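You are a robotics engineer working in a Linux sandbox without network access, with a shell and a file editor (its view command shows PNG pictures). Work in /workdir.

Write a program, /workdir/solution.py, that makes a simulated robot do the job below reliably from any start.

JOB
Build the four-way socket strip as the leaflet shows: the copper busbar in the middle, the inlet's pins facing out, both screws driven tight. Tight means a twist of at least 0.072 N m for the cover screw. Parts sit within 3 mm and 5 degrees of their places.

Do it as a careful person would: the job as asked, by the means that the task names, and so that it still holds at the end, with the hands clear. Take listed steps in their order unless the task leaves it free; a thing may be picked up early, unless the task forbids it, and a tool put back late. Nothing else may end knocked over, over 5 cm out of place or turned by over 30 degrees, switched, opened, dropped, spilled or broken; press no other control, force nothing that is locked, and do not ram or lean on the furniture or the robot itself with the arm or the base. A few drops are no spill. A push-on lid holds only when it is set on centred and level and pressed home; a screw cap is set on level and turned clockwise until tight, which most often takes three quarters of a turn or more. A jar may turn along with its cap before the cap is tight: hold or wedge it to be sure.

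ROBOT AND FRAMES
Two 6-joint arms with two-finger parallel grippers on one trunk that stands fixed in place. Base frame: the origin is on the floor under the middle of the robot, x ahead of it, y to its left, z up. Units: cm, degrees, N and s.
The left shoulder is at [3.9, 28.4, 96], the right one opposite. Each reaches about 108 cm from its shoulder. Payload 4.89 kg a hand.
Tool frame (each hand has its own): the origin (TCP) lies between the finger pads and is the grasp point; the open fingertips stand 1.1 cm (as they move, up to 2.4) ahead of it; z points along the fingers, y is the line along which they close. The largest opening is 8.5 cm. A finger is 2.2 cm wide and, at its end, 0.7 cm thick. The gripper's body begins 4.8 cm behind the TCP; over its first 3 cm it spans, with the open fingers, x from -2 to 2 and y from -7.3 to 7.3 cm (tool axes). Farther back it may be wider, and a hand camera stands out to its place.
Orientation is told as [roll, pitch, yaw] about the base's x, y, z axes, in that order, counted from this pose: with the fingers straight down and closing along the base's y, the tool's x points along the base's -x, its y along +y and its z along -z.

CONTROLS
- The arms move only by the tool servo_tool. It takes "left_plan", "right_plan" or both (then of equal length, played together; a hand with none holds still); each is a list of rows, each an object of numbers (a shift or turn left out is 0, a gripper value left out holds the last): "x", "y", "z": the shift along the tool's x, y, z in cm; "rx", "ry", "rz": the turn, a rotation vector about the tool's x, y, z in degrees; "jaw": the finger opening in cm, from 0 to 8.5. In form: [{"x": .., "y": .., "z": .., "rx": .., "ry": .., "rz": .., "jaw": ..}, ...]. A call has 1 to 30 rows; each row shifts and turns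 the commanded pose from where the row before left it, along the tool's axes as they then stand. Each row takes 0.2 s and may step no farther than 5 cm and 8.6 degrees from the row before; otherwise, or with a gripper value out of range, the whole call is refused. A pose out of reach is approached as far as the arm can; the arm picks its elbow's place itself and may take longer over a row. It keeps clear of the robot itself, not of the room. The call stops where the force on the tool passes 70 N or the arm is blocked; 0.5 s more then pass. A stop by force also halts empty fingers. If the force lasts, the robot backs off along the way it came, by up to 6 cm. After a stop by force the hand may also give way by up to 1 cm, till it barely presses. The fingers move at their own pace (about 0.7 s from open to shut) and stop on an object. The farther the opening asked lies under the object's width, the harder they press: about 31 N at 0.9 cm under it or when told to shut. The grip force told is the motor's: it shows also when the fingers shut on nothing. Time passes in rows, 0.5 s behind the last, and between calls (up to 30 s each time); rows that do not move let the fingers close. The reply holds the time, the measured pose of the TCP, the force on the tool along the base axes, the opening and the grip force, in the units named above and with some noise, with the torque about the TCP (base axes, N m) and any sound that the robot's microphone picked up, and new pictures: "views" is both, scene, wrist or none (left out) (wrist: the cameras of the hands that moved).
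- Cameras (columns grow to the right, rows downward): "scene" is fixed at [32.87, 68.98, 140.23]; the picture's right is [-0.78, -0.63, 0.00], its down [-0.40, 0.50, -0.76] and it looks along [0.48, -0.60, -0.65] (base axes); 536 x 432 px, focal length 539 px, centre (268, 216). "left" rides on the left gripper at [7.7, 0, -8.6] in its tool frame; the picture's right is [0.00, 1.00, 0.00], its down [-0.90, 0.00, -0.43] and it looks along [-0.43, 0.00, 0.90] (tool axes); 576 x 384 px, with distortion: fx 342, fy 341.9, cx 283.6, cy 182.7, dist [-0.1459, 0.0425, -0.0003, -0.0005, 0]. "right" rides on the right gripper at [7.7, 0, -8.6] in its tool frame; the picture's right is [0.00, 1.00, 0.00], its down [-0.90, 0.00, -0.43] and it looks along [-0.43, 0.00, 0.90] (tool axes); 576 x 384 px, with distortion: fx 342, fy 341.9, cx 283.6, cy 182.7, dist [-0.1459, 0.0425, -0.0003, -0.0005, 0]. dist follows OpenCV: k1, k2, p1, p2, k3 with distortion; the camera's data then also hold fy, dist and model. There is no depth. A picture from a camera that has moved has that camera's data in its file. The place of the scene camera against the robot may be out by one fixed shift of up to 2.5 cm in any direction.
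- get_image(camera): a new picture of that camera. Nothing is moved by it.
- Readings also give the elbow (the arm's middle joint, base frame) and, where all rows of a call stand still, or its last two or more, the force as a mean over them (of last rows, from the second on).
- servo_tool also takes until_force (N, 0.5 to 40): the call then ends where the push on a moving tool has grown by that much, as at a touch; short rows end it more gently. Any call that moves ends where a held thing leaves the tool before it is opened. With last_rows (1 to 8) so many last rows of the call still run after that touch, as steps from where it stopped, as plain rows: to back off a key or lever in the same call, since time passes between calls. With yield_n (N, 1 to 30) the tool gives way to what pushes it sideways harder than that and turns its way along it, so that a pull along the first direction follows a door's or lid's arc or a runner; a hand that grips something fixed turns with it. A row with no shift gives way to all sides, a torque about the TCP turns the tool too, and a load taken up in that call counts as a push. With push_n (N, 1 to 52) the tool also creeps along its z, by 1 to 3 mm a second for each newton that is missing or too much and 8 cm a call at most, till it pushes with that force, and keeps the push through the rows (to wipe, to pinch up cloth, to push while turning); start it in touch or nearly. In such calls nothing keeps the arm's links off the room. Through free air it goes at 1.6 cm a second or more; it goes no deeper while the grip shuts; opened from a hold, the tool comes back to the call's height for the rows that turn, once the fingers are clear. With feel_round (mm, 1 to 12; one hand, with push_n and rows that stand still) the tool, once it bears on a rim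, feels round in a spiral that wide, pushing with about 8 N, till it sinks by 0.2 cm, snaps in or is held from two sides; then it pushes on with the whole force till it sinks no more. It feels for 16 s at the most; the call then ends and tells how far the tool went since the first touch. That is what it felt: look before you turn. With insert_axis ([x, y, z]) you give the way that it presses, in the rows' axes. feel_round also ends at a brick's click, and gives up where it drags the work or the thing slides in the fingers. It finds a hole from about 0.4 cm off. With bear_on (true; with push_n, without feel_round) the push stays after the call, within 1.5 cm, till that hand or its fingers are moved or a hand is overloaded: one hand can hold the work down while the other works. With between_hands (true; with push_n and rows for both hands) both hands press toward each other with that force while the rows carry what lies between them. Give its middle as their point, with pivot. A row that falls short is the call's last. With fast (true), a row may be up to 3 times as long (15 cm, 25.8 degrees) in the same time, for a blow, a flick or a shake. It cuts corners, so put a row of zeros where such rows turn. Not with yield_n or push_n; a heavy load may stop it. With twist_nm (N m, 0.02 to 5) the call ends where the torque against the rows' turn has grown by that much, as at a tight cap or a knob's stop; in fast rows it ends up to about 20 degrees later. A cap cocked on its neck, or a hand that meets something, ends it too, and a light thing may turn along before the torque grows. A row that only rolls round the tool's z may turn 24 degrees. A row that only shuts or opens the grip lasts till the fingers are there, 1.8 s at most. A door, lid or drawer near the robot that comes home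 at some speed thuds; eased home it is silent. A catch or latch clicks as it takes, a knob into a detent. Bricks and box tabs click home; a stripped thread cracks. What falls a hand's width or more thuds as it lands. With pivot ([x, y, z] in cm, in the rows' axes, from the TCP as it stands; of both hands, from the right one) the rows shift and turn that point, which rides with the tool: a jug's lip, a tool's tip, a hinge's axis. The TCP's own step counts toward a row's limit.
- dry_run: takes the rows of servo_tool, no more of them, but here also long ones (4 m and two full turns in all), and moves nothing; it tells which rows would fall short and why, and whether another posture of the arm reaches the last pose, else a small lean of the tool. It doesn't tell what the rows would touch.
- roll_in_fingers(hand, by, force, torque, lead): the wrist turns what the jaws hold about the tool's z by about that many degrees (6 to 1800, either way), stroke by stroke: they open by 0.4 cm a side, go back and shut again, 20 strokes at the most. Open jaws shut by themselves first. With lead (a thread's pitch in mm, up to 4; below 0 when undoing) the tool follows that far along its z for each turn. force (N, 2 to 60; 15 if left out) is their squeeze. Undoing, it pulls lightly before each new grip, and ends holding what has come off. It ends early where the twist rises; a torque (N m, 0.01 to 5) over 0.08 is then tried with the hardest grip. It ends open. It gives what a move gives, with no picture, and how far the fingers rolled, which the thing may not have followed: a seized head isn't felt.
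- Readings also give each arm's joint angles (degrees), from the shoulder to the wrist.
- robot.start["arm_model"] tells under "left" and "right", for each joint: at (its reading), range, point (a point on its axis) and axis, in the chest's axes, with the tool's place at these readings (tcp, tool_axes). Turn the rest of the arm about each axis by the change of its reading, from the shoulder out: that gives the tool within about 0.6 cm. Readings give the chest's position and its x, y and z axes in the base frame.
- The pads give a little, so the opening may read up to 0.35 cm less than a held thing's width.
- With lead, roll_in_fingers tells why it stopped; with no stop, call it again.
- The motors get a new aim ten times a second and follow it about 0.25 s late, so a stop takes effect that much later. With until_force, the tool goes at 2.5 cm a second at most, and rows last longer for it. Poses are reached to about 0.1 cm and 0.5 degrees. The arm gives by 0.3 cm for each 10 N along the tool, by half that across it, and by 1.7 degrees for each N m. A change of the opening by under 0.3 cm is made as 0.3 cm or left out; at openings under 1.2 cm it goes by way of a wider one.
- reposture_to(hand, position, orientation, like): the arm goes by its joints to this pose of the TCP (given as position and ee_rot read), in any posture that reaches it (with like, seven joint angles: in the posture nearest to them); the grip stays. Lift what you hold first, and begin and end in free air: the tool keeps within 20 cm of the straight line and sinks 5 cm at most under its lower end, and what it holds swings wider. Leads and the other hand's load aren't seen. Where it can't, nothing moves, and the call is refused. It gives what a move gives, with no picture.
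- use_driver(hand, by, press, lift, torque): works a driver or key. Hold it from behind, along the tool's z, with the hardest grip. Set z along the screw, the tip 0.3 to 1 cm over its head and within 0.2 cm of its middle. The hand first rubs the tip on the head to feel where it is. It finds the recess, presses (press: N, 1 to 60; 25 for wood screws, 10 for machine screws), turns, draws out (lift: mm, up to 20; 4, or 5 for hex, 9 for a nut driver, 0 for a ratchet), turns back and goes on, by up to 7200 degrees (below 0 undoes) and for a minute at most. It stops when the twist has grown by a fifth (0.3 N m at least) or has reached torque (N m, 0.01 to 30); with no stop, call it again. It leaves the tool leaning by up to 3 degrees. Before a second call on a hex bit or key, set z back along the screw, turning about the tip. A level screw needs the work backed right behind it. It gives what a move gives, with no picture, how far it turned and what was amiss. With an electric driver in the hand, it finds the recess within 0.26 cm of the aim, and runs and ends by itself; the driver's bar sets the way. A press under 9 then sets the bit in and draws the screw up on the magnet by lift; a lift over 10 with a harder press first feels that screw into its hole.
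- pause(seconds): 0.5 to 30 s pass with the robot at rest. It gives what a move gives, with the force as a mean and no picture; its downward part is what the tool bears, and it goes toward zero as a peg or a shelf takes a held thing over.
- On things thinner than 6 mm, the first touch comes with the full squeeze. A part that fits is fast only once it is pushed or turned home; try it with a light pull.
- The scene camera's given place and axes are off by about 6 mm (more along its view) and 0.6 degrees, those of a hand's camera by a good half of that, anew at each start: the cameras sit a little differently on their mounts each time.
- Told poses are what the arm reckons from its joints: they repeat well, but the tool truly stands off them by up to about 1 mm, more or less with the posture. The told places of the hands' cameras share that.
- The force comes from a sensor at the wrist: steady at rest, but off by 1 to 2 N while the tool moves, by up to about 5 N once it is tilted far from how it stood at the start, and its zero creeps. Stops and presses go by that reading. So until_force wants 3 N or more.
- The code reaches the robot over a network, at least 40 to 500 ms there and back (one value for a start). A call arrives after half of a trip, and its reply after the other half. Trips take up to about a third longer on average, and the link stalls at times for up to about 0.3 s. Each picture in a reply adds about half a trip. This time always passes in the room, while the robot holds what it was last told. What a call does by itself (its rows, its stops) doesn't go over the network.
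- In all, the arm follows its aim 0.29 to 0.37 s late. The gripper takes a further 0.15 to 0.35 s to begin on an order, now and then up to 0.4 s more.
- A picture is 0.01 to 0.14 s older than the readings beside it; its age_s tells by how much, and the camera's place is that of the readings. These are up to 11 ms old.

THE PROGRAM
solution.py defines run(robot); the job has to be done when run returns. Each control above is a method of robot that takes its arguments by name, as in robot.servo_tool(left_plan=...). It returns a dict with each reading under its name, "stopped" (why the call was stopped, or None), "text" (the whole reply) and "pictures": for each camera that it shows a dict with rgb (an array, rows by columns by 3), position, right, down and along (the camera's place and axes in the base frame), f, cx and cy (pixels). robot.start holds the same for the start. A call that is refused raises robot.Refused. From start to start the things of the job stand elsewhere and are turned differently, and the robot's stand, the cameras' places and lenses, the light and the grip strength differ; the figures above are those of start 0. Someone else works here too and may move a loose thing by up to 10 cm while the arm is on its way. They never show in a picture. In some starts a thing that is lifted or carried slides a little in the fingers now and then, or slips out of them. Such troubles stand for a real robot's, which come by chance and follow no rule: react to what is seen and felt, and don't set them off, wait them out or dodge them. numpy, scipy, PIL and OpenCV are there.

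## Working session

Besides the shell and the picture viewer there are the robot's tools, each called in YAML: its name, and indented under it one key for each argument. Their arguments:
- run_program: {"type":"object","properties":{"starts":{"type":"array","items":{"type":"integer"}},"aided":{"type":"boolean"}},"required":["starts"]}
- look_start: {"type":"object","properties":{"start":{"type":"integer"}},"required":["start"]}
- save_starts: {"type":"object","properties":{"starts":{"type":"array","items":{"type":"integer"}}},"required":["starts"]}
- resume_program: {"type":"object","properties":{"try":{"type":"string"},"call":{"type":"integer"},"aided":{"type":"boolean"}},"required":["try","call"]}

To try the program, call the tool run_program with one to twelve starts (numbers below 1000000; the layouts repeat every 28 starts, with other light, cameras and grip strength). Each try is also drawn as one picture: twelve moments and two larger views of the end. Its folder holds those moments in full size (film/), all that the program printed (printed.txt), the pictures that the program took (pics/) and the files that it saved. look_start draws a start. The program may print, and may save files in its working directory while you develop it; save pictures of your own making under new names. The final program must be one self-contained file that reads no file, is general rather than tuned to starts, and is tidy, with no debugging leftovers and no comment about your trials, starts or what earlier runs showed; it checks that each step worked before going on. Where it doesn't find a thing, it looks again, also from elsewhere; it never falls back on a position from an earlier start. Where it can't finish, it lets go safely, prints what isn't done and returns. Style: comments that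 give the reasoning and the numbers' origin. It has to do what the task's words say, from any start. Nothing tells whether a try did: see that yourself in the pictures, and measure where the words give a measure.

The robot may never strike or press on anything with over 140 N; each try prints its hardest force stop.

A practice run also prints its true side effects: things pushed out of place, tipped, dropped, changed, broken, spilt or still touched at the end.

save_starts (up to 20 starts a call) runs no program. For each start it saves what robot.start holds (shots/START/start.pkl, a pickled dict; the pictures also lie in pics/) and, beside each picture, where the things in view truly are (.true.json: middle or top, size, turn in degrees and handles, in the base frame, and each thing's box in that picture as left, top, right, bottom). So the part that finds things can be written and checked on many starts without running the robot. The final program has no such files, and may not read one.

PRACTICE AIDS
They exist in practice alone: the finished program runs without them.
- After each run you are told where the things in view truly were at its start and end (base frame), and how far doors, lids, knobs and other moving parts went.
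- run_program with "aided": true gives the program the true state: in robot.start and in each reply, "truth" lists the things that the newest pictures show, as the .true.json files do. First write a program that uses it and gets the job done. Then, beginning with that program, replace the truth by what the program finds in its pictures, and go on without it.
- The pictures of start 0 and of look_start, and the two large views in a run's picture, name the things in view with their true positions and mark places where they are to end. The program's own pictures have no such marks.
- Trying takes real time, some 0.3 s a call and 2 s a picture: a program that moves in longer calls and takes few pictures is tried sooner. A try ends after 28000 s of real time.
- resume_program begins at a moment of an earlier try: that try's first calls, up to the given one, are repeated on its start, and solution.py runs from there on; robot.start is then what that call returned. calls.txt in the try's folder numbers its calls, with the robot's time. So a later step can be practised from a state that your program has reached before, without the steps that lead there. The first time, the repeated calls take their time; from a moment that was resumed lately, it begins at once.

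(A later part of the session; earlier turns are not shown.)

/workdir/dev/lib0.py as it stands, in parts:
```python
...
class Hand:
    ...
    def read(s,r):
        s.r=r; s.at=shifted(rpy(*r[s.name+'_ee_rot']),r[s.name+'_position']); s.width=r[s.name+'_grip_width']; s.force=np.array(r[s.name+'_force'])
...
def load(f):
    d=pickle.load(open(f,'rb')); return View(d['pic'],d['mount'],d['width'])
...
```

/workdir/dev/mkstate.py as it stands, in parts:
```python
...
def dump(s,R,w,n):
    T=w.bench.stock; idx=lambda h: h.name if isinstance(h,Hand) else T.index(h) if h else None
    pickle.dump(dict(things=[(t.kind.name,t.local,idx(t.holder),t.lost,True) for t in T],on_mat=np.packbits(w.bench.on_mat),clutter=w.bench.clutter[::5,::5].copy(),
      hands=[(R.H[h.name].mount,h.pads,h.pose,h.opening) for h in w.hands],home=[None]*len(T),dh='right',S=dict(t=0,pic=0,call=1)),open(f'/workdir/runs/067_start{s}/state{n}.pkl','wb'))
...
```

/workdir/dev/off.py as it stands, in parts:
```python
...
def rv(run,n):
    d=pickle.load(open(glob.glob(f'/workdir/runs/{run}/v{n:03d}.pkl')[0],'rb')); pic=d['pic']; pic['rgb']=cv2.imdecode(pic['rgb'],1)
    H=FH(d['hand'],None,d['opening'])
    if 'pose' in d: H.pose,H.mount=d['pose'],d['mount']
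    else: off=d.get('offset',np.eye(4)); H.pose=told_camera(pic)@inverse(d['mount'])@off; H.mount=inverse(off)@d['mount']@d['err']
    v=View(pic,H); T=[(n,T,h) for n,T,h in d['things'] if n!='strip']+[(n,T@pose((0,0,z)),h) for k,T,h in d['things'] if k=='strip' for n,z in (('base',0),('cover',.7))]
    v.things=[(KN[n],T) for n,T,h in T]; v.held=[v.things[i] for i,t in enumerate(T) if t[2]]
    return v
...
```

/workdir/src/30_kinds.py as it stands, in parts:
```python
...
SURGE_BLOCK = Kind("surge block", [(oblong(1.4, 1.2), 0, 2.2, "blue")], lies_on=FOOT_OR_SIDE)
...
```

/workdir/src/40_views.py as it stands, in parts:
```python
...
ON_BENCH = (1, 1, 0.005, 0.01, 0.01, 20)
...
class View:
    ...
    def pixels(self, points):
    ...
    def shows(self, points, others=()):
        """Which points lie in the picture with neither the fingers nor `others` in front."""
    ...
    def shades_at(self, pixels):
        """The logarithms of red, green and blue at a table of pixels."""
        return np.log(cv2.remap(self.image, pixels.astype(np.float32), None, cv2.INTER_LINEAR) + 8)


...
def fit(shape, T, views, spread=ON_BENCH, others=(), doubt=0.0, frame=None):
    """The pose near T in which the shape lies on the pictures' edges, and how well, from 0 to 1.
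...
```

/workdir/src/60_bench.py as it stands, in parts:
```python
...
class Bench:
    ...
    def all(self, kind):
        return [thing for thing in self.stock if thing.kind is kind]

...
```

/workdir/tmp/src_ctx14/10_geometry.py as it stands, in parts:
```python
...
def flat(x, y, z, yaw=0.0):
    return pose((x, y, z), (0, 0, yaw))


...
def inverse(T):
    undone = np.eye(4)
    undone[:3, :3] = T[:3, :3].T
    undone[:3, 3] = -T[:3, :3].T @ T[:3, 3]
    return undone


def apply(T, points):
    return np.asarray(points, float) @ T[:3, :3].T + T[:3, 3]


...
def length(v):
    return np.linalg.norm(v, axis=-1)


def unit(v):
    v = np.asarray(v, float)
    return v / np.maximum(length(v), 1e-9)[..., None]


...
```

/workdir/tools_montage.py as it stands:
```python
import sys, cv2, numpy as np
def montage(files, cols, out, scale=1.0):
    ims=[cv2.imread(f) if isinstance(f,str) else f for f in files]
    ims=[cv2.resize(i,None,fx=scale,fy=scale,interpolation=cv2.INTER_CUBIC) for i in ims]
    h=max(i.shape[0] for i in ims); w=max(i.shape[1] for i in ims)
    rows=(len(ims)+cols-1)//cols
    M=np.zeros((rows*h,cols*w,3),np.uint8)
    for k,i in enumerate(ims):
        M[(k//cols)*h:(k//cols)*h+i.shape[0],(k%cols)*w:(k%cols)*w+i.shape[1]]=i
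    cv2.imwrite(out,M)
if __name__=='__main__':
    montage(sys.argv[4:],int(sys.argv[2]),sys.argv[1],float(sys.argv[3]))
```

run_program:
  starts: [38,214,60,63]
  aided: true

```text
start 38: the program ran to its end; ended at 858 s after 266 calls; force stops 0; side effects: none; picture: runs/075_start38/film.png
truly, at the start (base frame, cm): strip base middle [69.9, -11.6, 75.7], turned 89.0 degrees; brass busbar middle [66.2, 16.8, 75.2], turned -105.0 degrees; copper busbar middle [91.2, 22.2, 74.8], turned 91.0 degrees; brass busbar middle [69.7, 15.9, 75.2], turned -105.0 degrees; socket insert middle [83.3, 28.2, 75.1], turned 97.0 degrees; safety shutter middle [82.5, -32.3, 74.5], turned -27.0 degrees; socket insert middle [90.9, 8.5, 75.1], turned -73.0 degrees; safety shutter middle [67.5, -47.4, 74.5], turned -122.0 degrees; socket insert middle [103.9, 26.3, 75.1], turned -66.0 degrees; safety shutter middle [75.0, -48.5, 74.5], turned 172.0 degrees; socket insert middle [83.2, 1.1, 75.1], turned 169.0 degrees; safety shutter middle [67.2, -33.2, 74.5], turned -62.0 degrees; power inlet middle [82.3, -19.0, 75.2], turned 90.0 degrees; overload cutout middle [75.7, -33.2, 75.8], turned 53.0 degrees; surge block middle [86.7, -32.0, 75.1], turned 81.0 degrees; rocker unit middle [82.8, -39.8, 75.9], turned 46.0 degrees
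truly, at the end (base frame, cm): strip base middle [69.9, -11.6, 75.7], turned 89.0 degrees; brass busbar middle [66.2, 16.8, 75.2], turned -105.0 degrees; copper busbar middle [91.2, 22.2, 74.8], turned 91.0 degrees; brass busbar middle [69.7, 15.9, 75.2], turned -105.0 degrees; socket insert middle [83.3, 28.2, 75.1], turned 97.0 degrees; safety shutter middle [82.5, -32.3, 74.5], turned -27.0 degrees; socket insert middle [90.9, 8.5, 75.1], turned -73.0 degrees; safety shutter middle [67.5, -47.4, 74.5], turned -122.0 degrees; socket insert middle [103.9, 26.3, 75.1], turned -66.0 degrees; safety shutter middle [78.0, -6.0, 74.5], turned 0.0 degrees; socket insert middle [83.2, 1.1, 75.1], turned 169.0 degrees; safety shutter middle [78.0, 7.0, 74.5], turned -30.0 degrees; power inlet middle [82.3, -19.0, 75.2], turned 90.0 degrees; overload cutout middle [75.7, -33.2, 75.8], turned 53.0 degrees; surge block middle [86.7, -32.0, 75.1], turned 81.0 degrees; rocker unit middle [82.8, -39.8, 75.9], turned 46.0 degrees
turned over 1 [78.  -6.  74.5]
turned over 1 [78.   7.  74.5]
The strip is built, and the screwdriver is back in its block.
end 858.3 266 76

start 214: the program ran to its end; ended at 1041 s after 302 calls; force stops 0; side effects: none; picture: runs/075_start214/film.png
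truly, at the start (base frame, cm): strip base middle [77.4, -7.1, 75.7], turned -86.0 degrees; brass busbar middle [60.9, 33.5, 74.8], turned 107.0 degrees; copper busbar middle [75.3, 25.9, 75.2], turned -90.0 degrees; brass busbar middle [71.7, 25.9, 75.2], turned -90.0 degrees; socket insert middle [65.4, 13.1, 75.1], turned 114.0 degrees; safety shutter middle [63.8, -8.5, 74.5], turned 38.0 degrees; socket insert middle [91.9, 25.6, 75.1], turned 130.0 degrees; safety shutter middle [95.6, -32.2, 74.5], turned 95.0 degrees; socket insert middle [88.9, 16.7, 75.1], turned -126.0 degrees; safety shutter middle [74.9, -41.7, 74.5], turned 53.0 degrees; socket insert middle [88.4, 37.4, 75.1], turned -133.0 degrees; safety shutter middle [65.1, -38.2, 74.5], turned -96.0 degrees; power inlet middle [59.6, -31.1, 75.2], turned -113.0 degrees; overload cutout middle [73.3, -30.2, 75.8], turned 130.0 degrees; surge block middle [65.4, -51.9, 75.1], turned 107.0 degrees; rocker unit middle [78.7, -35.0, 75.9], turned 67.0 degrees
truly, at the end (base frame, cm): strip base middle [77.4, -7.1, 75.7], turned -86.0 degrees; brass busbar middle [60.9, 33.5, 74.8], turned 107.0 degrees; copper busbar middle [75.3, 25.9, 75.2], turned -90.0 degrees; brass busbar middle [71.7, 25.9, 75.2], turned -90.0 degrees; socket insert middle [65.4, 13.1, 75.1], turned 114.0 degrees; safety shutter middle [63.8, -8.5, 74.5], turned 38.0 degrees; socket insert middle [91.9, 25.6, 75.1], turned 130.0 degrees; safety shutter middle [67.1, -14.9, 74.5], turned -180.0 degrees; socket insert middle [88.9, 16.7, 75.1], turned -126.0 degrees; safety shutter middle [74.9, -41.7, 74.5], turned 53.0 degrees; socket insert middle [88.4, 37.4, 75.1], turned -133.0 degrees; safety shutter middle [69.0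, -3.9, 74.5], turned 0.0 degrees; power inlet middle [59.6, -31.1, 75.2], turned -113.0 degrees; overload cutout middle [73.3, -30.2, 75.8], turned 130.0 degrees; surge block middle [65.4, -51.9, 75.1], turned 107.0 degrees; rocker unit middle [78.7, -35.0, 75.9], turned 67.0 degrees
Setback in flip: stopped in row 7 (right hand): the held thing left the tool; the commanded pose is now the measured one
turned over 1 [ 67.  -14.9  74.5]
Setback in flip: stopped in row 13 (right hand): the held thing left the tool; the commanded pose is now the measured one
turned over 1 [69.  -4.  74.5]
The strip is built, and the screwdriver is back in its block.
end 1040.6 302 88

start 60: the program ran to its end; ended at 812 s after 264 calls; force stops 0; side effects: none; picture: runs/075_start60/film.png
truly, at the start (base frame, cm): strip base middle [72.0, -17.7, 75.7], turned -91.0 degrees; brass busbar middle [59.0, 19.2, 74.8], turned 94.0 degrees; copper busbar middle [73.5, 12.9, 75.2], turned -89.0 degrees; brass busbar middle [69.9, 12.8, 75.2], turned -89.0 degrees; socket insert middle [83.6, 5.1, 75.1], turned 29.0 degrees; safety shutter middle [58.8, -17.6, 74.5], turned -25.0 degrees; socket insert middle [83.7, 16.3, 75.1], turned 0.0 degrees; safety shutter middle [64.3, -9.9, 74.5], turned 69.0 degrees; socket insert middle [68.3, 31.3, 75.1], turned -155.0 degrees; safety shutter middle [95.3, -41.7, 74.5], turned -58.0 degrees; socket insert middle [90.1, 17.6, 75.1], turned -88.0 degrees; safety shutter middle [62.9, -36.2, 74.5], turned -95.0 degrees; power inlet middle [64.4, -27.0, 75.2], turned 178.0 degrees; overload cutout middle [67.1, -39.6, 75.8], turned -146.0 degrees; surge block middle [77.5, -54.8, 75.1], turned 4.0 degrees; rocker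 unit middle [67.4, -50.8, 75.9], turned 101.0 degrees
truly, at the end (base frame, cm): strip base middle [72.0, -17.7, 75.7], turned -91.0 degrees; brass busbar middle [59.0, 19.2, 74.8], turned 94.0 degrees; copper busbar middle [73.5, 12.9, 75.2], turned -89.0 degrees; brass busbar middle [69.9, 12.8, 75.2], turned -89.0 degrees; socket insert middle [83.6, 5.1, 75.1], turned 29.0 degrees; safety shutter middle [58.8, -17.6, 74.5], turned -25.0 degrees; socket insert middle [83.7, 16.3, 75.1], turned 0.0 degrees; safety shutter middle [64.3, -9.9, 74.5], turned 69.0 degrees; socket insert middle [68.3, 31.3, 75.1], turned -155.0 degrees; safety shutter middle [64.0, -2.0, 74.5], turned 0.0 degrees; socket insert middle [90.1, 17.6, 75.1], turned -88.0 degrees; safety shutter middle [64.0, -33.9, 74.5], turned -90.0 degrees; power inlet middle [64.4, -27.0, 75.2], turned 178.0 degrees; overload cutout middle [67.1, -39.6, 75.8], turned -146.0 degrees; surge block middle [77.5, -54.8, 75.1], turned 4.0 degrees; rocker unit middle [67.4, -50.8, 75.9], turned 101.0 degrees
turned over 1 [64.  -2.  74.5]
turned over 1 [ 64.1 -34.   74.5]
The strip is built, and the screwdriver is back in its block.
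end 812.4 264 76

start 63: the program ran to its end; ended at 909 s after 263 calls; force stops 0; side effects: none; picture: runs/075_start63/film.png
truly, at the start (base frame, cm): strip base middle [77.2, -9.3, 75.7], turned -90.0 degrees; brass busbar middle [60.1, 17.8, 74.8], turned -107.0 degrees; copper busbar middle [64.6, -8.5, 74.8], turned -146.0 degrees; brass busbar middle [72.0, 18.1, 75.2], turned -86.0 degrees; socket insert middle [86.6, 32.9, 75.1], turned -9.0 degrees; safety shutter middle [71.6, -54.6, 74.5], turned -125.0 degrees; socket insert middle [82.4, 19.8, 75.1], turned -114.0 degrees; safety shutter middle [73.5, -46.6, 74.5], turned -99.0 degrees; socket insert middle [65.4, 0.2, 75.1], turned -101.0 degrees; safety shutter middle [71.9, -33.7, 74.5], turned 6.0 degrees; socket insert middle [86.5, 10.2, 75.1], turned 94.0 degrees; safety shutter middle [82.0, -41.1, 74.5], turned -102.0 degrees; power inlet middle [62.4, -31.6, 75.2], turned 77.0 degrees; overload cutout middle [72.7, -29.7, 75.8], turned 90.0 degrees; surge block middle [62.6, -16.2, 75.1], turned -70.0 degrees; rocker unit middle [95.0, -13.1, 75.9], turned -90.0 degrees
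truly, at the end (base frame, cm): strip base middle [77.2, -9.3, 75.7], turned -90.0 degrees; brass busbar middle [60.1, 17.8, 74.8], turned -107.0 degrees; copper busbar middle [64.6, -8.5, 74.8], turned -146.0 degrees; brass busbar middle [72.0, 18.1, 75.2], turned -86.0 degrees; socket insert middle [86.6, 32.9, 75.1], turned -9.0 degrees; safety shutter middle [68.0, -14.0, 74.5], turned -150.0 degrees; socket insert middle [82.4, 19.8, 75.1], turned -114.0 degrees; safety shutter middle [73.5, -46.6, 74.5], turned -99.0 degrees; socket insert middle [65.4, 0.2, 75.1], turned -101.0 degrees; safety shutter middle [71.9, -33.7, 74.5], turned 6.0 degrees; socket insert middle [86.5, 10.2, 75.1], turned 94.0 degrees; safety shutter middle [63.1, 8.0, 74.5], turned -150.0 degrees; power inlet middle [62.4, -31.6, 75.2], turned 77.0 degrees; overload cutout middle [72.7, -29.7, 75.8], turned 90.0 degrees; surge block middle [62.6, -16.2, 75.1], turned -70.0 degrees; rocker unit middle [95.0, -13.1, 75.9], turned -90.0 degrees
turned over 1 [ 68.  -14.   74.5]
turned over 1 [63.1  8.  74.5]
The strip is built, and the screwdriver is back in its block.
end 908.6 263 76
```

```bash
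cd /workdir; for s in 38 214 60 63; do echo "#### $s"; sed -n '/=== flip/,$p' runs/075_start$s/log.txt | grep -v "TRUTH\|plan shutter\|confirm" | cut -c1-190; done
```

```text
#### 38
130s c43 p20 === flip [75.05 -48.51 74.00 | -0.0 -0.0 -7.9]
130s c43 p20 move shutter right tool[-1.06, 0.0, -1.84] open 5.0 goal[78.2, -5.0, 76.4] yt[-60.0, 55.0] False
179s c50 p21 gripped shutter 3.00 3.00 [-0.07 -0.03 -0.01 | -0.3 0.0 0.1]
179s c51 p21 TRUE shutter [75.1, -48.5, 79.1] tilt 0
181s c52 p21 TRUE shutter [76.7, -3.0, 79.9] tilt 90
186s c53 p21 TRUE shutter [77.0, -3.1, 76.3] tilt 90
189s c54 p21 TRUE shutter [77.1, -3.1, 75.3] tilt 90
193s c54 p21 set down -0.07
213s c62 p24 looked for shutter 0.30 ('0.51', '[77.38 -3.44 75.30 | -90.8 52.4 90.8]') []
213s c62 p24 move shutter right tool[-1.64, -0.0, 1.45] open 5.0 goal[77.2, -6.4, 76.2] yt[-120.0, 55.0] False
241s c69 p25 gripped shutter 3.00 3.00 [-0.05 -0.07 0.02 | 0.5 -0.1 -0.0]
243s c71 p25 TRUE shutter [78.0, -5.1, 79.8] tilt 179
248s c72 p25 TRUE shutter [78.0, -5.0, 76.3] tilt 179
251s c73 p25 TRUE shutter [78.0, -5.0, 75.4] tilt 179
255s c73 p25 set down 0.09
255s c74 p25 TRUE shutter [78.0, -5.0, 74.5] tilt 180
276s c81 p28 looked for shutter 0.30 ('0.56', '[78.07 -5.02 74.00 | 0.0 0.0 60.4]') []
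301s c89 p32 ribs 0.0018 -0.0004 -0.0006 -0.0047 [-5.19, -8.88, 14.04] [-13.63, 0.18, 10.5] [-5.02, 9.01, 14.0] [10.34, -0.2, 14.02]
301s c89 p32 move shutter right tool[-1.06, -0.0, -1.84] open 5.0 goal[78.2, -5.0, 76.4] yt[-60.0, 55.0] False
327s c96 p33 gripped shutter 3.00 3.00 [0.01 0.03 -0.00 | -0.2 -0.2 -0.3]
327s c97 p33 TRUE shutter [78.1, -5.1, 78.9] tilt 180
342s c100 p33 set down -0.06
362s c108 p36 looked for shutter 0.30 ('0.50', '[77.29 -3.39 75.30 | -90.7 52.4 90.7]') []
362s c108 p36 move shutter right tool[-1.64, -0.0, 1.45] open 5.0 goal[77.2, -6.4, 76.2] yt[-120.0, 55.0] False
390s c115 p37 gripped shutter 3.00 3.00 [0.01 -0.01 0.01 | 0.1 0.1 -0.0]
392s c117 p37 TRUE shutter [78.0, -5.0, 79.7] tilt 0
397s c118 p37 TRUE shutter [78.0, -5.0, 76.1] tilt 0
400s c119 p37 TRUE shutter [78.0, -5.0, 75.3] tilt 0
403s c119 p37 set down 0.15
403s c120 p37 TRUE shutter [78.0, -5.0, 74.5] tilt 0
424s c127 p40 looked for shutter 0.30 ('0.56', '[78.02 -5.06 74.00 | -0.0 -0.0 -120.1]') []
449s c135 p44 ribs 0.0272 0.0264 0.0233 0.0159 [5.29, 8.86, 13.93] [13.67, -0.17, 10.63] [4.97, -8.95, 13.97] [-10.3, 0.18, 13.98]
461s c141 p45 gripped shutter 3.00 3.00 [0.03 -0.02 0.00 | -0.1 0.2 -0.4]
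461s c142 p45 TRUE shutter [78.0, -5.0, 79.0] tilt 0
463s c143 p45 TRUE shutter [78.0, -6.1, 79.0] tilt 0
468s c144 p45 TRUE shutter [78.0, -6.1, 75.4] tilt 0
471s c145 p45 TRUE shutter [78.0, -6.0, 74.5] tilt 0
474s c145 p45 set down 0.04
498s c153 p48 looked for shutter 0.42 ('0.59', '[77.99 -6.02 74.00 | 0.0 -0.0 0.7]') []
498s c153 p48 === done [77.99 -6.02 74.00 | 0.0 -0.0 0.7] 1
498s c153 p48 === flip [67.27 -33.15 74.00 | -0.0 0.0 118.4]
498s c153 p48 move shutter left tool[1.06, 0.0, -1.84] open 5.0 goal[77.0, 4.3, 76.4] yt[90.0, 55.0] False
530s c160 p49 gripped shutter 3.00 3.00 [-0.04 -0.02 0.05 | -0.0 -0.1 0.1]
530s c161 p49 TRUE shutter [67.2, -33.2, 79.0] tilt 0
533s c162 p49 TRUE shutter [77.0, 2.0, 84.8] tilt 90
540s c163 p49 TRUE shutter [77.0, 2.0, 79.5] tilt 90
541s c164 p49 TRUE shutter [77.0, 2.0, 76.1] tilt 90
544s c165 p49 TRUE shutter [77.0, 2.0, 75.3] tilt 90
547s c165 p49 set down 0.21
567s c173 p52 looked for shutter 0.30 ('0.55', '[76.91 2.45 75.30 | 69.3 69.3 -69.3]') []
567s c173 p52 move shutter left tool[-1.64, 0.0, 1.45] open 4.4 goal[77.0, 4.6, 76.2] yt[90.0, 55.0] False
595s c180 p53 gripped shutter 3.00 3.00 [0.00 -0.03 -0.01 | 0.2 -0.0 0.0]
597s c182 p53 TRUE shutter [77.0, 3.0, 79.8] tilt 180
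601s c183 p53 TRUE shutter [77.0, 3.0, 76.1] tilt 180
604s c184 p53 TRUE shutter [76.9, 3.0, 75.3] tilt 180
607s c184 p53 set down 0.09
607s c185 p53 TRUE shutter [76.9, 3.0, 74.5] tilt 180
628s c192 p56 looked for shutter 0.30 ('0.57', '[76.96 2.98 73.88 | 3.3 -0.1 90.5]') []
654s c200 p60 ribs -0.0001 0.0032 0.0024 -0.0039 [5.59, -8.63, 14.02] [5.9, 9.29, 13.43] [-6.46, 12.24, 10.43] [-11.65, 0.4, 12.81]
654s c200 p60 move shutter left tool[-1.03, -0.08, -1.78] open 4.4 goal[77.0, 4.3, 76.3] yt[90.0, 57.0] False
677s c206 p61 gripped shutter 3.00 3.00 [-0.12 0.08 0.01 | -0.1 0.0 -0.0]
677s c207 p61 TRUE shutter [77.0, 3.1, 78.7] tilt 180
691s c210 p61 set down -0.09
712s c218 p64 looked for shutter 0.30 ('0.55', '[77.02 2.57 75.30 | 68.9 69.5 -68.9]') []
712s c218 p64 move shutter left tool[-1.64, 0.0, 1.45] open 4.4 goal[77.0, 4.6, 76.2] yt[90.0, 55.0] False
739s c225 p65 gripped shutter 3.00 3.00 [-0.02 0.03 0.01 | 0.2 -0.1 0.1]
741s c227 p65 TRUE shutter [77.0, 3.0, 79.6] tilt 1
745s c228 p65 TRUE shutter [77.0, 3.0, 76.1] tilt 1
748s c229 p65 TRUE shutter [77.0, 3.0, 75.2] tilt 1
751s c229 p65 set down 0.07
751s c230 p65 TRUE shutter [77.0, 3.0, 74.5] tilt 0
771s c237 p68 looked for shutter 0.30 ('0.60', '[76.98 3.02 74.00 | -0.0 -0.0 -89.5]') []
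797s c245 p72 ribs 0.0393 0.0345 0.0548 0.0440 [-5.07, 9.1, 13.84] [-5.33, -8.9, 14.0] [6.82, -11.84, 10.6] [10.36, 0.0, 13.9]
811s c251 p73 gripped shutter 2.58 2.60 [0.01 -0.01 0.04 | 0.2 -0.4 -0.3]
811s c252 p73 TRUE shutter [76.9, 3.1, 79.0] tilt 0
814s c253 p73 TRUE shutter [78.0, 7.0, 78.9] tilt 0
819s c254 p73 TRUE shutter [78.0, 7.0, 75.5] tilt 0
822s c255 p73 TRUE shutter [78.0, 7.0, 74.5] tilt 0
825s c255 p73 set down 0.03
845s c263 p76 looked for shutter 0.42 ('0.73', '[78.01 6.96 74.00 | 0.0 0.0 -29.9]') []
845s c263 p76 === done [78.01 6.96 74.00 | 0.0 0.0 -29.9] 1
#### 214
144s c43 p20 === flip [95.55 -32.25 74.00 | -0.0 -0.0 -84.8]
144s c43 p20 move shutter right tool[1.06, -0.0, -1.84] open 5.0 goal[68.8, -10.0, 76.4] yt[120.0, 55.0] False
196s c50 p21 gripped shutter 3.00 3.00 [0.04 -0.01 0.04 | 0.2 0.1 -0.0]
198s c51 p21    >> stopped in row 7 (right hand): the held thing left the tool; the commanded pose is now the measured one
198s c51 p21 SETBACK stopped in row 7 (right hand): the held thing left the tool; the commanded pose is now the measured one
219s c59 p24 looked for shutter 0.42 ('0.65', '[95.58 -32.52 74.95 | 132.4 -121.9 0.0]') []
219s c59 p24 move shutter right tool[1.26, -0.0, -1.77] open 5.0 goal[68.1, -10.9, 76.6] yt[-30.0, -48.0] False
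244s c65 p25 gripped shutter 3.00 3.00 [-0.01 0.03 -0.03 | -0.0 -0.0 0.0]
244s c66 p25 TRUE shutter [95.6, -32.5, 79.0] tilt 0
247s c67 p25 TRUE shutter [70.0, -11.9, 79.9] tilt 90
252s c68 p25 TRUE shutter [70.1, -12.0, 76.3] tilt 90
255s c69 p25 TRUE shutter [70.1, -12.0, 75.3] tilt 90
259s c69 p25 set down -0.05
284s c77 p28 looked for shutter 0.30 ('0.61', '[69.65 -11.75 75.23 | 110.7 -29.4 110.5]') []
284s c77 p28 move shutter right tool[1.65, 0.0, 1.45] open 5.0 goal[67.6, -12.2, 76.1] yt[150.0, 55.0] False
306s c83 p29 gripped shutter 3.00 3.00 [-0.03 -0.00 -0.02 | 0.0 -0.1 -0.1]
308s c85 p29 TRUE shutter [69.0, -13.0, 79.7] tilt 180
313s c86 p29 TRUE shutter [69.0, -13.0, 76.2] tilt 180
315s c87 p29 TRUE shutter [68.9, -13.0, 75.3] tilt 180
319s c87 p29 set down 0.09
319s c88 p29 TRUE shutter [68.9, -12.9, 74.5] tilt 180
343s c95 p32 looked for shutter 0.30 ('0.63', '[68.87 -12.93 73.92 | -1.1 0.2 149.5]') []
371s c103 p36 ribs 0.0008 0.0011 0.0001 0.0008 [-0.1, -12.07, 12.35] [8.77, -5.13, 14.17] [10.29, 6.11, 12.59] [-10.71, 5.97, 12.29]
371s c103 p36 move shutter right tool[1.04, 0.0, -1.84] open 5.0 goal[70.2, -15.0, 76.3] yt[-60.0, 56.0] False
398s c109 p37 gripped shutter 3.00 3.00 [-0.00 -0.00 -0.00 | 0.1 0.0 -0.1]
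398s c110 p37 TRUE shutter [68.9, -12.9, 79.0] tilt 180
401s c111 p37 TRUE shutter [69.0, -13.1, 79.8] tilt 89
406s c112 p37 TRUE shutter [69.0, -12.9, 76.4] tilt 89
409s c113 p37 TRUE shutter [69.0, -13.0, 75.3] tilt 89
412s c113 p37 set down -0.03
436s c121 p40 looked for shutter 0.30 ('0.72', '[69.28 -13.42 75.30 | -90.4 52.7 90.4]') []
436s c121 p40 move shutter right tool[-1.64, -0.0, 1.45] open 5.0 goal[67.0, -16.6, 76.2] yt[-90.0, 55.0] False
460s c127 p41 gripped shutter 3.00 3.00 [0.06 0.06 0.06 | 0.0 -0.4 -0.1]
462s c129 p41 TRUE shutter [67.0, -15.0, 79.6] tilt 1
467s c130 p41 TRUE shutter [67.0, -15.0, 76.1] tilt 1
470s c131 p41 TRUE shutter [67.0, -14.9, 75.2] tilt 0
473s c131 p41 set down 0.10
473s c132 p41 TRUE shutter [67.0, -15.0, 74.5] tilt 0
496s c139 p44 looked for shutter 0.30 ('0.64', '[66.99 -14.97 74.00 | -0.0 0.0 89.5]') []
524s c147 p48 ribs 0.0440 0.0138 0.0392 0.0504 [-5.11, -9.08, 13.92] [-13.68, -0.18, 10.56] [-5.26, 8.87, 14.01] [10.3, 0.11, 13.93]
538s c153 p49 gripped shutter 3.00 3.00 [0.03 -0.08 -0.01 | 0.0 0.1 0.2]
538s c154 p49 TRUE shutter [67.0, -14.9, 78.9] tilt 0
552s c157 p49 set down 0.01
578s c165 p52 looked for shutter 0.42 ('0.69', '[67.05 -14.91 74.00 | -0.0 0.0 0.0]') []
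578s c165 p52 === done [67.05 -14.91 74.00 | -0.0 0.0 0.0] 1
578s c165 p52 === flip [65.10 -38.18 74.00 | -0.0 0.0 -95.7]
578s c165 p52 move shutter right tool[1.06, 0.0, -1.84] open 5.0 goal[60.0, -18.8, 76.4] yt[150.0, 55.0] False
603s c171 p53 gripped shutter 3.00 3.00 [0.07 0.01 0.03 | -0.2 0.3 0.3]
603s c172 p53 TRUE shutter [65.1, -38.2, 79.0] tilt 0
606s c173 p53 TRUE shutter [62.0, -19.9, 79.7] tilt 90
611s c174 p53 TRUE shutter [62.0, -20.1, 76.4] tilt 90
614s c175 p53 TRUE shutter [62.1, -20.0, 75.3] tilt 90
618s c175 p53 set down 0.02
641s c183 p56 looked for shutter 0.30 ('0.77', '[61.63 -19.83 75.30 | 24.0 87.6 -24.0]') []
641s c183 p56 move shutter right tool[-1.64, 0.0, 1.45] open 5.0 goal[67.6, -3.2, 76.2] yt[150.0, 55.0] False
670s c190 p57 gripped shutter 3.00 3.00 [-0.06 -0.04 -0.01 | 0.1 0.2 -0.1]
672s c192 p57 TRUE shutter [69.0, -3.9, 79.8] tilt 180
677s c193 p57 TRUE shutter [69.0, -4.0, 76.3] tilt 180
680s c194 p57 TRUE shutter [69.0, -4.1, 75.3] tilt 180
683s c194 p57 set down 0.07
683s c195 p57 TRUE shutter [68.9, -4.1, 74.5] tilt 180
707s c202 p60 looked for shutter 0.30 ('0.66', '[68.93 -4.05 74.00 | -0.0 -0.0 -30.4]') []
735s c210 p64 ribs -0.0013 -0.0003 -0.0003 -0.0004 [-0.1, 12.07, 12.39] [-10.45, -6.15, 12.4] [10.48, -6.03, 12.42] [8.9, 5.19, 13.99]
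735s c210 p64 move shutter right tool[-1.06, 0.0, -1.84] open 5.0 goal[70.2, -6.0, 76.4] yt[-60.0, 55.0] False
765s c217 p65 gripped shutter 3.00 3.00 [0.05 0.02 -0.05 | 0.4 0.3 -0.0]
765s c218 p65 TRUE shutter [68.9, -4.0, 79.0] tilt 180
767s c219 p65 TRUE shutter [69.0, -4.0, 79.8] tilt 90
772s c220 p65 TRUE shutter [69.0, -4.0, 76.2] tilt 90
775s c221 p65 TRUE shutter [69.0, -4.0, 75.3] tilt 90
779s c221 p65 set down 0.05
801s c229 p68 looked for shutter 0.30 ('0.56', '[69.25 -4.41 75.30 | -90.3 52.8 90.3]') []
801s c229 p68 move shutter right tool[-1.64, -0.0, 1.45] open 5.0 goal[69.0, -5.6, 76.2] yt[-90.0, 55.0] False
831s c236 p69 gripped shutter 3.00 3.00 [0.04 -0.03 0.01 | -0.2 0.3 0.3]
834s c238 p69 TRUE shutter [69.0, -3.9, 79.6] tilt 1
838s c239 p69 TRUE shutter [69.0, -4.0, 76.1] tilt 0
841s c240 p69 TRUE shutter [69.0, -4.0, 75.2] tilt 0
845s c240 p69 set down 0.12
845s c241 p69 TRUE shutter [69.0, -4.0, 74.5] tilt 0
868s c248 p72 looked for shutter 0.30 ('0.77', '[69.00 -4.04 74.00 | 0.0 -0.0 89.8]') []
896s c256 p76 ribs 0.0492 0.0560 0.0462 0.0433 [-0.02, -12.06, 12.51] [-11.72, -6.93, 10.63] [-10.48, 5.89, 12.5] [10.43, 6.19, 12.44]
910s c262 p77 gripped shutter 3.00 3.00 [-0.04 0.04 0.02 | 0.1 0.1 0.0]
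910s c263 p77 TRUE shutter [69.0, -4.0, 79.0] tilt 0
924s c265 p77    >> stopped in row 13 (right hand): the held thing left the tool; the commanded pose is now the measured one
924s c265 p77 SETBACK stopped in row 13 (right hand): the held thing left the tool; the commanded pose is now the measured one
945s c273 p80 looked for shutter 0.42 ('0.71', '[68.96 -3.95 74.00 | -0.0 0.0 164.3]') []
971s c281 p84 ribs 0.0292 0.0494 0.0450 0.0364 [7.31, -7.22, 14.09] [13.15, 3.57, 10.58] [2.59, 10.08, 13.88] [-9.99, -2.82, 13.93]
984s c287 p85 gripped shutter 3.00 3.00 [-0.02 0.08 0.03 | 0.3 -0.1 -0.2]
1001s c291 p85 set down -0.00
1026s c299 p88 looked for shutter 0.42 ('0.69', '[69.01 -3.96 74.00 | 0.0 0.0 179.5]') []
1026s c299 p88 === done [69.01 -3.96 74.00 | 0.0 0.0 179.5] 1
#### 60
125s c43 p20 === flip [95.36 -41.79 74.00 | 0.0 -0.0 -58.4]
125s c43 p20 move shutter right tool[-1.06, -0.0, -1.84] open 5.0 goal[67.0, -4.2, 76.4] yt[-30.0, 55.0] False
174s c50 p21 gripped shutter 3.00 3.00 [0.06 0.01 0.07 | -0.2 -0.0 -0.1]
174s c51 p21 TRUE shutter [95.4, -41.7, 79.0] tilt 0
176s c52 p21 TRUE shutter [65.0, -3.0, 79.7] tilt 90
181s c53 p21 TRUE shutter [65.0, -3.0, 76.3] tilt 90
183s c54 p21 TRUE shutter [65.0, -3.0, 75.3] tilt 90
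187s c54 p21 set down -0.03
208s c62 p24 looked for shutter 0.30 ('0.67', '[65.50 -3.26 75.30 | -109.8 30.4 109.8]') []
208s c62 p24 move shutter right tool[-1.64, 0.0, 1.45] open 5.0 goal[65.4, -2.8, 76.2] yt[-30.0, 55.0] False
230s c68 p25 gripped shutter 3.00 3.00 [0.05 0.10 -0.09 | -0.1 0.0 0.0]
232s c70 p25 TRUE shutter [64.0, -2.0, 79.7] tilt 180
236s c71 p25 TRUE shutter [64.0, -2.0, 76.2] tilt 180
241s c72 p25 set down 0.23
262s c80 p28 looked for shutter 0.30 ('0.64', '[64.12 -2.00 74.00 | 0.0 -0.0 149.2]') []
287s c88 p32 ribs -0.0018 -0.0015 -0.0014 0.0014 [-10.59, -6.02, 12.37] [0.08, 12.21, 12.37] [9.02, 5.06, 13.87] [10.45, -6.13, 12.43]
287s c88 p32 move shutter right tool[-1.06, -0.0, -1.84] open 5.0 goal[61.7, -2.0, 76.4] yt[-180.0, 55.0] False
311s c95 p33 TRUE shutter [64.1, -2.0, 74.5] tilt 180
313s c95 p33 gripped shutter 3.00 3.00 [-0.05 0.02 0.04 | -0.1 -0.2 0.3]
313s c96 p33 TRUE shutter [64.0, -2.0, 78.9] tilt 180
315s c97 p33 TRUE shutter [63.9, -2.0, 79.8] tilt 91
320s c98 p33 TRUE shutter [64.0, -1.9, 76.3] tilt 90
322s c99 p33 TRUE shutter [63.9, -2.0, 75.3] tilt 90
326s c99 p33 set down 0.02
346s c107 p36 looked for shutter 0.30 ('0.70', '[63.45 -1.99 75.30 | 0.5 90.0 -0.5]') []
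346s c107 p36 move shutter right tool[-1.64, 0.0, 1.45] open 5.0 goal[62.4, -2.0, 76.2] yt[180.0, 55.0] False
374s c114 p37 gripped shutter 3.00 3.00 [-0.03 0.04 -0.02 | 0.3 0.2 -0.3]
376s c116 p37 TRUE shutter [63.9, -1.9, 79.6] tilt 0
380s c117 p37 TRUE shutter [64.0, -2.0, 76.1] tilt 0
382s c118 p37 TRUE shutter [64.0, -2.0, 75.3] tilt 1
386s c118 p37 set down 0.16
386s c119 p37 TRUE shutter [64.0, -2.0, 74.5] tilt 0
405s c126 p40 looked for shutter 0.30 ('0.61', '[64.03 -1.98 74.00 | 0.0 0.0 -0.2]') []
428s c134 p44 ribs 0.0369 0.0466 0.0460 0.0428 [0.09, 12.15, 12.29] [-11.8, 6.93, 10.57] [-10.64, -6.0, 12.26] [10.51, -6.14, 12.27]
443s c140 p45 gripped shutter 3.00 3.00 [0.06 0.01 0.00 | 0.1 -0.5 -0.0]
443s c141 p45 TRUE shutter [63.9, -2.0, 79.0] tilt 0
453s c144 p45 set down 0.02
475s c152 p48 looked for shutter 0.42 ('0.68', '[64.01 -1.99 74.00 | 0.0 0.0 179.5]') []
475s c152 p48 === done [64.01 -1.99 74.00 | 0.0 0.0 179.5] 1
475s c152 p48 === flip [62.94 -36.20 74.00 | -0.0 0.0 84.3]
475s c152 p48 move shutter right tool[1.06, -0.0, -1.84] open 5.0 goal[63.8, -18.0, 76.4] yt[-120.0, 55.0] False
503s c159 p49 gripped shutter 3.00 3.00 [-0.01 -0.04 0.05 | -0.2 0.2 -0.3]
503s c160 p49 TRUE shutter [63.0, -36.4, 79.0] tilt 0
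506s c161 p49 TRUE shutter [64.9, -16.0, 79.8] tilt 90
510s c162 p49 TRUE shutter [65.0, -16.0, 76.3] tilt 90
513s c163 p49 TRUE shutter [65.0, -16.0, 75.3] tilt 90
516s c163 p49 set down 0.05
536s c171 p52 looked for shutter 0.30 ('0.67', '[64.76 -16.42 75.30 | -45.8 81.3 45.8]') []
536s c171 p52 move shutter right tool[-1.64, -0.0, 1.45] open 5.0 goal[63.6, -17.8, 76.2] yt[-150.0, 55.0] False
564s c178 p53 gripped shutter 3.00 3.00 [0.03 -0.05 0.07 | 0.1 0.0 0.1]
566s c180 p53 TRUE shutter [65.0, -17.0, 79.7] tilt 180
571s c181 p53 TRUE shutter [65.0, -17.0, 76.1] tilt 179
573s c182 p53 TRUE shutter [65.0, -17.0, 75.3] tilt 179
576s c182 p53 set down 0.15
597s c190 p56 looked for shutter 0.30 ('0.69', '[65.08 -17.05 74.00 | -0.0 0.0 29.8]') []
619s c198 p60 ribs 0.0032 -0.0002 0.0010 0.0003 [-0.01, -12.14, 12.36] [-11.82, -6.87, 10.52] [-10.58, 6.03, 12.39] [10.6, 6.1, 12.38]
619s c198 p60 move shutter right tool[1.06, 0.0, -1.84] open 5.0 goal[63.0, -18.2, 76.4] yt[-150.0, 55.0] False
636s c204 p61 TRUE shutter [65.1, -17.1, 74.5] tilt 180
638s c204 p61 gripped shutter 3.00 3.00 [0.11 -0.04 0.05 | 0.0 -0.5 0.2]
638s c205 p61 TRUE shutter [65.0, -17.1, 78.9] tilt 180
640s c206 p61 TRUE shutter [65.0, -17.0, 79.7] tilt 91
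644s c207 p61 TRUE shutter [65.0, -16.9, 76.1] tilt 90
647s c208 p61 TRUE shutter [64.9, -16.9, 75.3] tilt 90
650s c208 p61 set down 0.11
670s c216 p64 looked for shutter 0.30 ('0.68', '[64.52 -17.15 75.30 | -23.2 87.8 23.2]') []
670s c216 p64 move shutter right tool[-1.64, 0.0, 1.45] open 5.0 goal[63.6, -17.8, 76.2] yt[-150.0, 55.0] False
698s c223 p65 gripped shutter 3.00 3.00 [0.01 -0.04 0.00 | 0.2 -0.0 -0.1]
700s c225 p65 TRUE shutter [64.9, -16.9, 79.6] tilt 0
704s c226 p65 TRUE shutter [65.0, -17.0, 76.0] tilt 0
706s c227 p65 TRUE shutter [64.9, -17.0, 75.2] tilt 0
709s c227 p65 set down 0.19
709s c228 p65 TRUE shutter [64.9, -17.0, 74.5] tilt 0
730s c235 p68 looked for shutter 0.30 ('0.67', '[64.97 -17.01 74.00 | 0.0 0.0 29.8]') []
753s c243 p72 ribs 0.0569 0.0250 0.0399 0.0337 [-0.07, -12.22, 12.35] [-9.08, -5.16, 13.91] [-10.41, 6.22, 12.33] [10.64, 5.96, 12.3]
768s c249 p73 gripped shutter 3.00 3.00 [-0.06 0.01 -0.07 | -0.0 -0.1 0.2]
768s c250 p73 TRUE shutter [64.9, -17.0, 79.0] tilt 0
770s c251 p73 TRUE shutter [64.0, -33.9, 79.0] tilt 0
773s c252 p73 TRUE shutter [64.0, -33.9, 75.4] tilt 0
776s c253 p73 TRUE shutter [64.0, -33.9, 74.5] tilt 0
779s c253 p73 set down 0.00
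798s c261 p76 looked for shutter 0.42 ('0.68', '[64.06 -33.96 74.00 | -0.0 -0.0 89.7]') []
798s c261 p76 === done [64.06 -33.96 74.00 | -0.0 -0.0 89.7] 1
#### 63
140s c43 p20 === flip [71.57 -54.65 74.00 | 0.0 -0.0 -125.7]
140s c43 p20 move shutter right tool[1.06, -0.0, -1.84] open 5.0 goal[66.8, -12.0, 76.4] yt[120.0, 55.0] False
190s c50 p21 gripped shutter 3.00 3.00 [-0.02 -0.01 -0.04 | 0.1 0.1 -0.0]
190s c51 p21 TRUE shutter [71.6, -54.6, 79.0] tilt 0
192s c52 p21 TRUE shutter [67.9, -14.0, 79.7] tilt 90
198s c53 p21 TRUE shutter [68.0, -14.0, 76.3] tilt 90
200s c54 p21 TRUE shutter [68.1, -14.0, 75.3] tilt 90
204s c54 p21 set down 0.01
226s c62 p24 looked for shutter 0.30 ('0.46', '[67.97 -13.45 75.50 | 87.7 23.8 23.8]') []
226s c62 p24 move shutter right tool[-0.0, 1.87, 1.47] open 4.6 goal[67.1, -12.4, 76.2] yt[120.0, 55.0] False
255s c69 p25 gripped shutter 3.00 2.60 [0.02 0.05 -0.06 | -0.2 -0.2 0.2]
257s c71 p25 TRUE shutter [68.1, -14.2, 79.7] tilt 180
262s c72 p25 TRUE shutter [68.1, -14.2, 76.2] tilt 180
265s c73 p25 TRUE shutter [68.1, -14.1, 75.3] tilt 180
268s c73 p25 set down 0.18
268s c74 p25 TRUE shutter [68.1, -14.1, 74.5] tilt 180
291s c81 p28 looked for shutter 0.30 ('0.51', '[68.15 -14.14 74.00 | 0.0 0.0 120.4]') []
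319s c89 p32 ribs -0.0003 -0.0021 0.0000 0.0040 [5.03, -9.0, 13.9] [13.67, -0.17, 10.49] [5.25, 9.01, 13.92] [-10.39, -0.03, 13.96]
319s c89 p32 move shutter right tool[1.06, -0.0, -1.84] open 5.0 goal[68.0, -16.3, 76.4] yt[-90.0, 55.0] False
345s c95 p33 gripped shutter 3.00 3.00 [0.04 0.00 0.07 | 0.3 -0.1 -0.3]
345s c96 p33 TRUE shutter [68.2, -14.1, 78.9] tilt 180
359s c99 p33 set down 0.02
381s c107 p36 looked for shutter 0.30 ('0.47', '[68.04 -14.51 75.30 | -68.7 69.6 68.7]') []
381s c107 p36 move shutter right tool[-1.64, -0.0, 1.45] open 5.0 goal[66.6, -14.8, 76.2] yt[-150.0, 55.0] False
410s c114 p37 gripped shutter 3.00 3.00 [-0.02 -0.06 0.02 | 0.3 -0.1 0.1]
413s c116 p37 TRUE shutter [67.9, -14.0, 79.6] tilt 0
418s c117 p37 TRUE shutter [68.0, -14.0, 76.0] tilt 0
421s c118 p37 TRUE shutter [68.0, -14.0, 75.2] tilt 0
424s c118 p37 set down 0.11
424s c119 p37 TRUE shutter [68.0, -14.1, 74.5] tilt 0
448s c126 p40 looked for shutter 0.30 ('0.65', '[68.01 -14.04 74.00 | -0.0 -0.0 29.6]') []
473s c134 p44 ribs 0.0339 0.0413 0.0328 0.0275 [0.23, -12.12, 12.37] [-11.75, -6.98, 10.55] [-10.6, 5.98, 12.39] [10.54, 6.11, 12.34]
491s c140 p45 gripped shutter 3.00 3.00 [-0.04 0.04 0.00 | -0.0 0.1 -0.1]
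491s c141 p45 TRUE shutter [67.9, -14.1, 78.9] tilt 0
502s c144 p45 set down -0.01
527s c152 p48 looked for shutter 0.42 ('0.60', '[68.00 -13.98 74.00 | -0.0 0.0 29.3]') []
527s c152 p48 === done [68.00 -13.98 74.00 | -0.0 0.0 29.3] 1
527s c152 p48 === flip [82.04 -41.08 74.00 | -0.0 0.0 79.1]
527s c152 p48 move shutter right tool[-1.47, 0.0, -2.02] open 4.4 goal[59.8, 8.2, 76.8] yt[150.0, 55.0] False
553s c158 p49 gripped shutter 3.00 3.00 [0.07 0.02 -0.01 | -0.2 0.0 0.2]
553s c159 p49 TRUE shutter [82.0, -41.1, 78.9] tilt 0
555s c160 p49 TRUE shutter [61.8, 6.8, 80.1] tilt 90
561s c161 p49 TRUE shutter [62.0, 7.0, 76.3] tilt 90
564s c162 p49 TRUE shutter [61.9, 7.0, 75.3] tilt 90
568s c162 p49 set down 0.01
591s c170 p52 looked for shutter 0.30 ('0.65', '[61.51 7.23 75.30 | 23.7 87.7 -23.7]') []
591s c170 p52 move shutter right tool[-1.64, -0.0, 1.45] open 5.0 goal[61.4, 8.0, 76.2] yt[-180.0, 55.0] False
621s c177 p53 gripped shutter 3.00 3.00 [-0.03 0.01 0.03 | 0.1 0.2 0.1]
624s c179 p53 TRUE shutter [63.0, 8.0, 79.8] tilt 180
628s c180 p53 TRUE shutter [63.0, 8.0, 76.2] tilt 180
631s c181 p53 TRUE shutter [63.0, 8.0, 75.3] tilt 180
635s c181 p53 set down 0.08
659s c189 p56 looked for shutter 0.30 ('0.70', '[63.00 7.99 74.00 | 0.0 -0.0 0.2]') []
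685s c197 p60 ribs 0.0016 -0.0012 -0.0011 0.0009 [-0.03, 12.25, 12.29] [-11.9, 6.74, 10.57] [-10.49, -6.13, 12.34] [10.58, -6.01, 12.39]
685s c197 p60 move shutter right tool[1.06, -0.0, -1.84] open 5.0 goal[60.7, 8.0, 76.4] yt[180.0, 55.0] False
704s c203 p61 TRUE shutter [63.0, 8.0, 74.5] tilt 180
707s c203 p61 gripped shutter 3.00 3.00 [-0.04 0.01 -0.04 | -0.3 0.3 0.0]
707s c204 p61 TRUE shutter [63.0, 8.0, 79.0] tilt 180
709s c205 p61 TRUE shutter [62.9, 7.9, 79.8] tilt 90
714s c206 p61 TRUE shutter [63.0, 8.0, 76.4] tilt 90
717s c207 p61 TRUE shutter [63.0, 8.0, 75.3] tilt 90
721s c207 p61 set down -0.03
745s c215 p64 looked for shutter 0.30 ('0.68', '[62.59 8.01 75.30 | 0.2 90.0 -0.2]') []
745s c215 p64 move shutter right tool[-1.64, 0.0, 1.45] open 5.0 goal[61.4, 8.0, 76.2] yt[180.0, 55.0] False
776s c222 p65 gripped shutter 3.00 3.00 [-0.09 -0.01 0.02 | -0.1 0.1 -0.2]
778s c224 p65 TRUE shutter [63.0, 8.0, 79.6] tilt 1
783s c225 p65 TRUE shutter [63.0, 7.9, 76.0] tilt 1
786s c226 p65 TRUE shutter [63.0, 8.0, 75.1] tilt 1
789s c226 p65 set down 0.03
789s c227 p65 TRUE shutter [63.0, 8.0, 74.5] tilt 0
812s c234 p68 looked for shutter 0.30 ('0.59', '[63.02 8.03 74.00 | -0.0 0.0 -0.2]') []
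839s c242 p72 ribs 0.0315 0.0396 0.0331 0.0298 [-0.06, 12.15, 12.35] [-12.0, 6.63, 10.53] [-10.41, -6.23, 12.27] [10.62, -5.93, 12.33]
853s c248 p73 gripped shutter 3.00 3.00 [-0.03 0.01 -0.07 | 0.0 0.1 0.1]
853s c249 p73 TRUE shutter [63.0, 8.0, 79.0] tilt 0
868s c252 p73 set down 0.00
893s c260 p76 looked for shutter 0.42 ('0.61', '[63.06 8.02 74.00 | -0.0 0.0 29.9]') []
893s c260 p76 === done [63.06 8.02 74.00 | -0.0 0.0 29.9] 1
```

```bash
cd /workdir && export OMP_NUM_THREADS=1 OPENBLAS_NUM_THREADS=1 && cat > dev/k38.py <<'P'
exec(open('/workdir/dev/off.py').read())
runs=[r.split('/')[-2] for r in sorted(glob.glob('/workdir/runs/0[45]*/v100.pkl'))][int(sys.argv[1])::2]
us=np.arange(-1.3,1.3,.025); U,V=np.meshgrid(us,us); one=np.ones_like(U)
faces={'top':(np.dstack([U,V,2.2*one]),UP),'x':(np.dstack([.7*one,U,1.1-V]),X),'y':(np.dstack([-U,.6*one,1.1-V]),Y)}
out=[]
for run in runs:
    for f in sorted(glob.glob(f'/workdir/runs/{run}/v*.pkl'))[8:170]:
        d=pickle.load(open(f,'rb')); cam=d['pose']@d['mount']
        if any(n=='cover' and T[2,3]>74.5 for n,T,h in d['things']): continue
        for i,(n,T,h) in enumerate(d['things']):
            if n!='surge block' or T[2,2]<.98 or length(cam[:3,3]-T[:3,3])>21: continue
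            v=rv(run,int(f[-7:-4])); oth=[o for j,o in enumerate(v.things) if j!=i]
            if not h:
                T,q=fit(SURGE_BLOCK,T,[v],ON_BENCH,oth,.3)
                if q<.45: continue
            for yaw in (0,180):
                S=T@flat(0,0,0,yaw)
                for name,(G,nrm) in faces.items():
                    c=G[52,52]; e=unit(apply(inverse(S),cam[:3,3])-c)
                    if e@nrm>.4 and not (name=='top' and (e[0]<0)) and v.shows(apply(S,G[36:70:16,36:70:16].reshape(-1,3)),oth).all():
                        out.append((run,name,h,e@nrm,v.shades_at(v.pixels(apply(S,G))).astype(np.float16)))
pickle.dump(out,open(f'/workdir/tmp/surge{sys.argv[1]}.pkl','wb')); print(len(out))
P
(timeout 500 python3 dev/k38.py 0 &); timeout 500 python3 dev/k38.py 1; sleep 20; python3 - <<'P'
import pickle,numpy as np,cv2
from tools_montage import montage
D=sum((pickle.load(open(f'/workdir/tmp/surge{k}.pkl','rb')) for k in (0,1)),[])
ims=[]
for held in (False,True):
  for name in ('top','x','y'):
    A=[d[4][...,2].astype(np.float32) for d in D if d[1]==name and d[2]==held]
    print(held,name,len(A))
    m=np.mean([a-np.median(a[36:70,36:70]) for a in A],0) if A else np.zeros((104,104))
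    ims.append(cv2.cvtColor(cv2.resize(np.clip(128+m*800,0,255).astype(np.uint8),None,fx=4,fy=4),cv2.COLOR_GRAY2BGR))
montage(ims,3,'tmp/a.png')
P
```

```text
322
424
False top 499
False x 59
False y 74
True top 56
True x 54
True y 4
```

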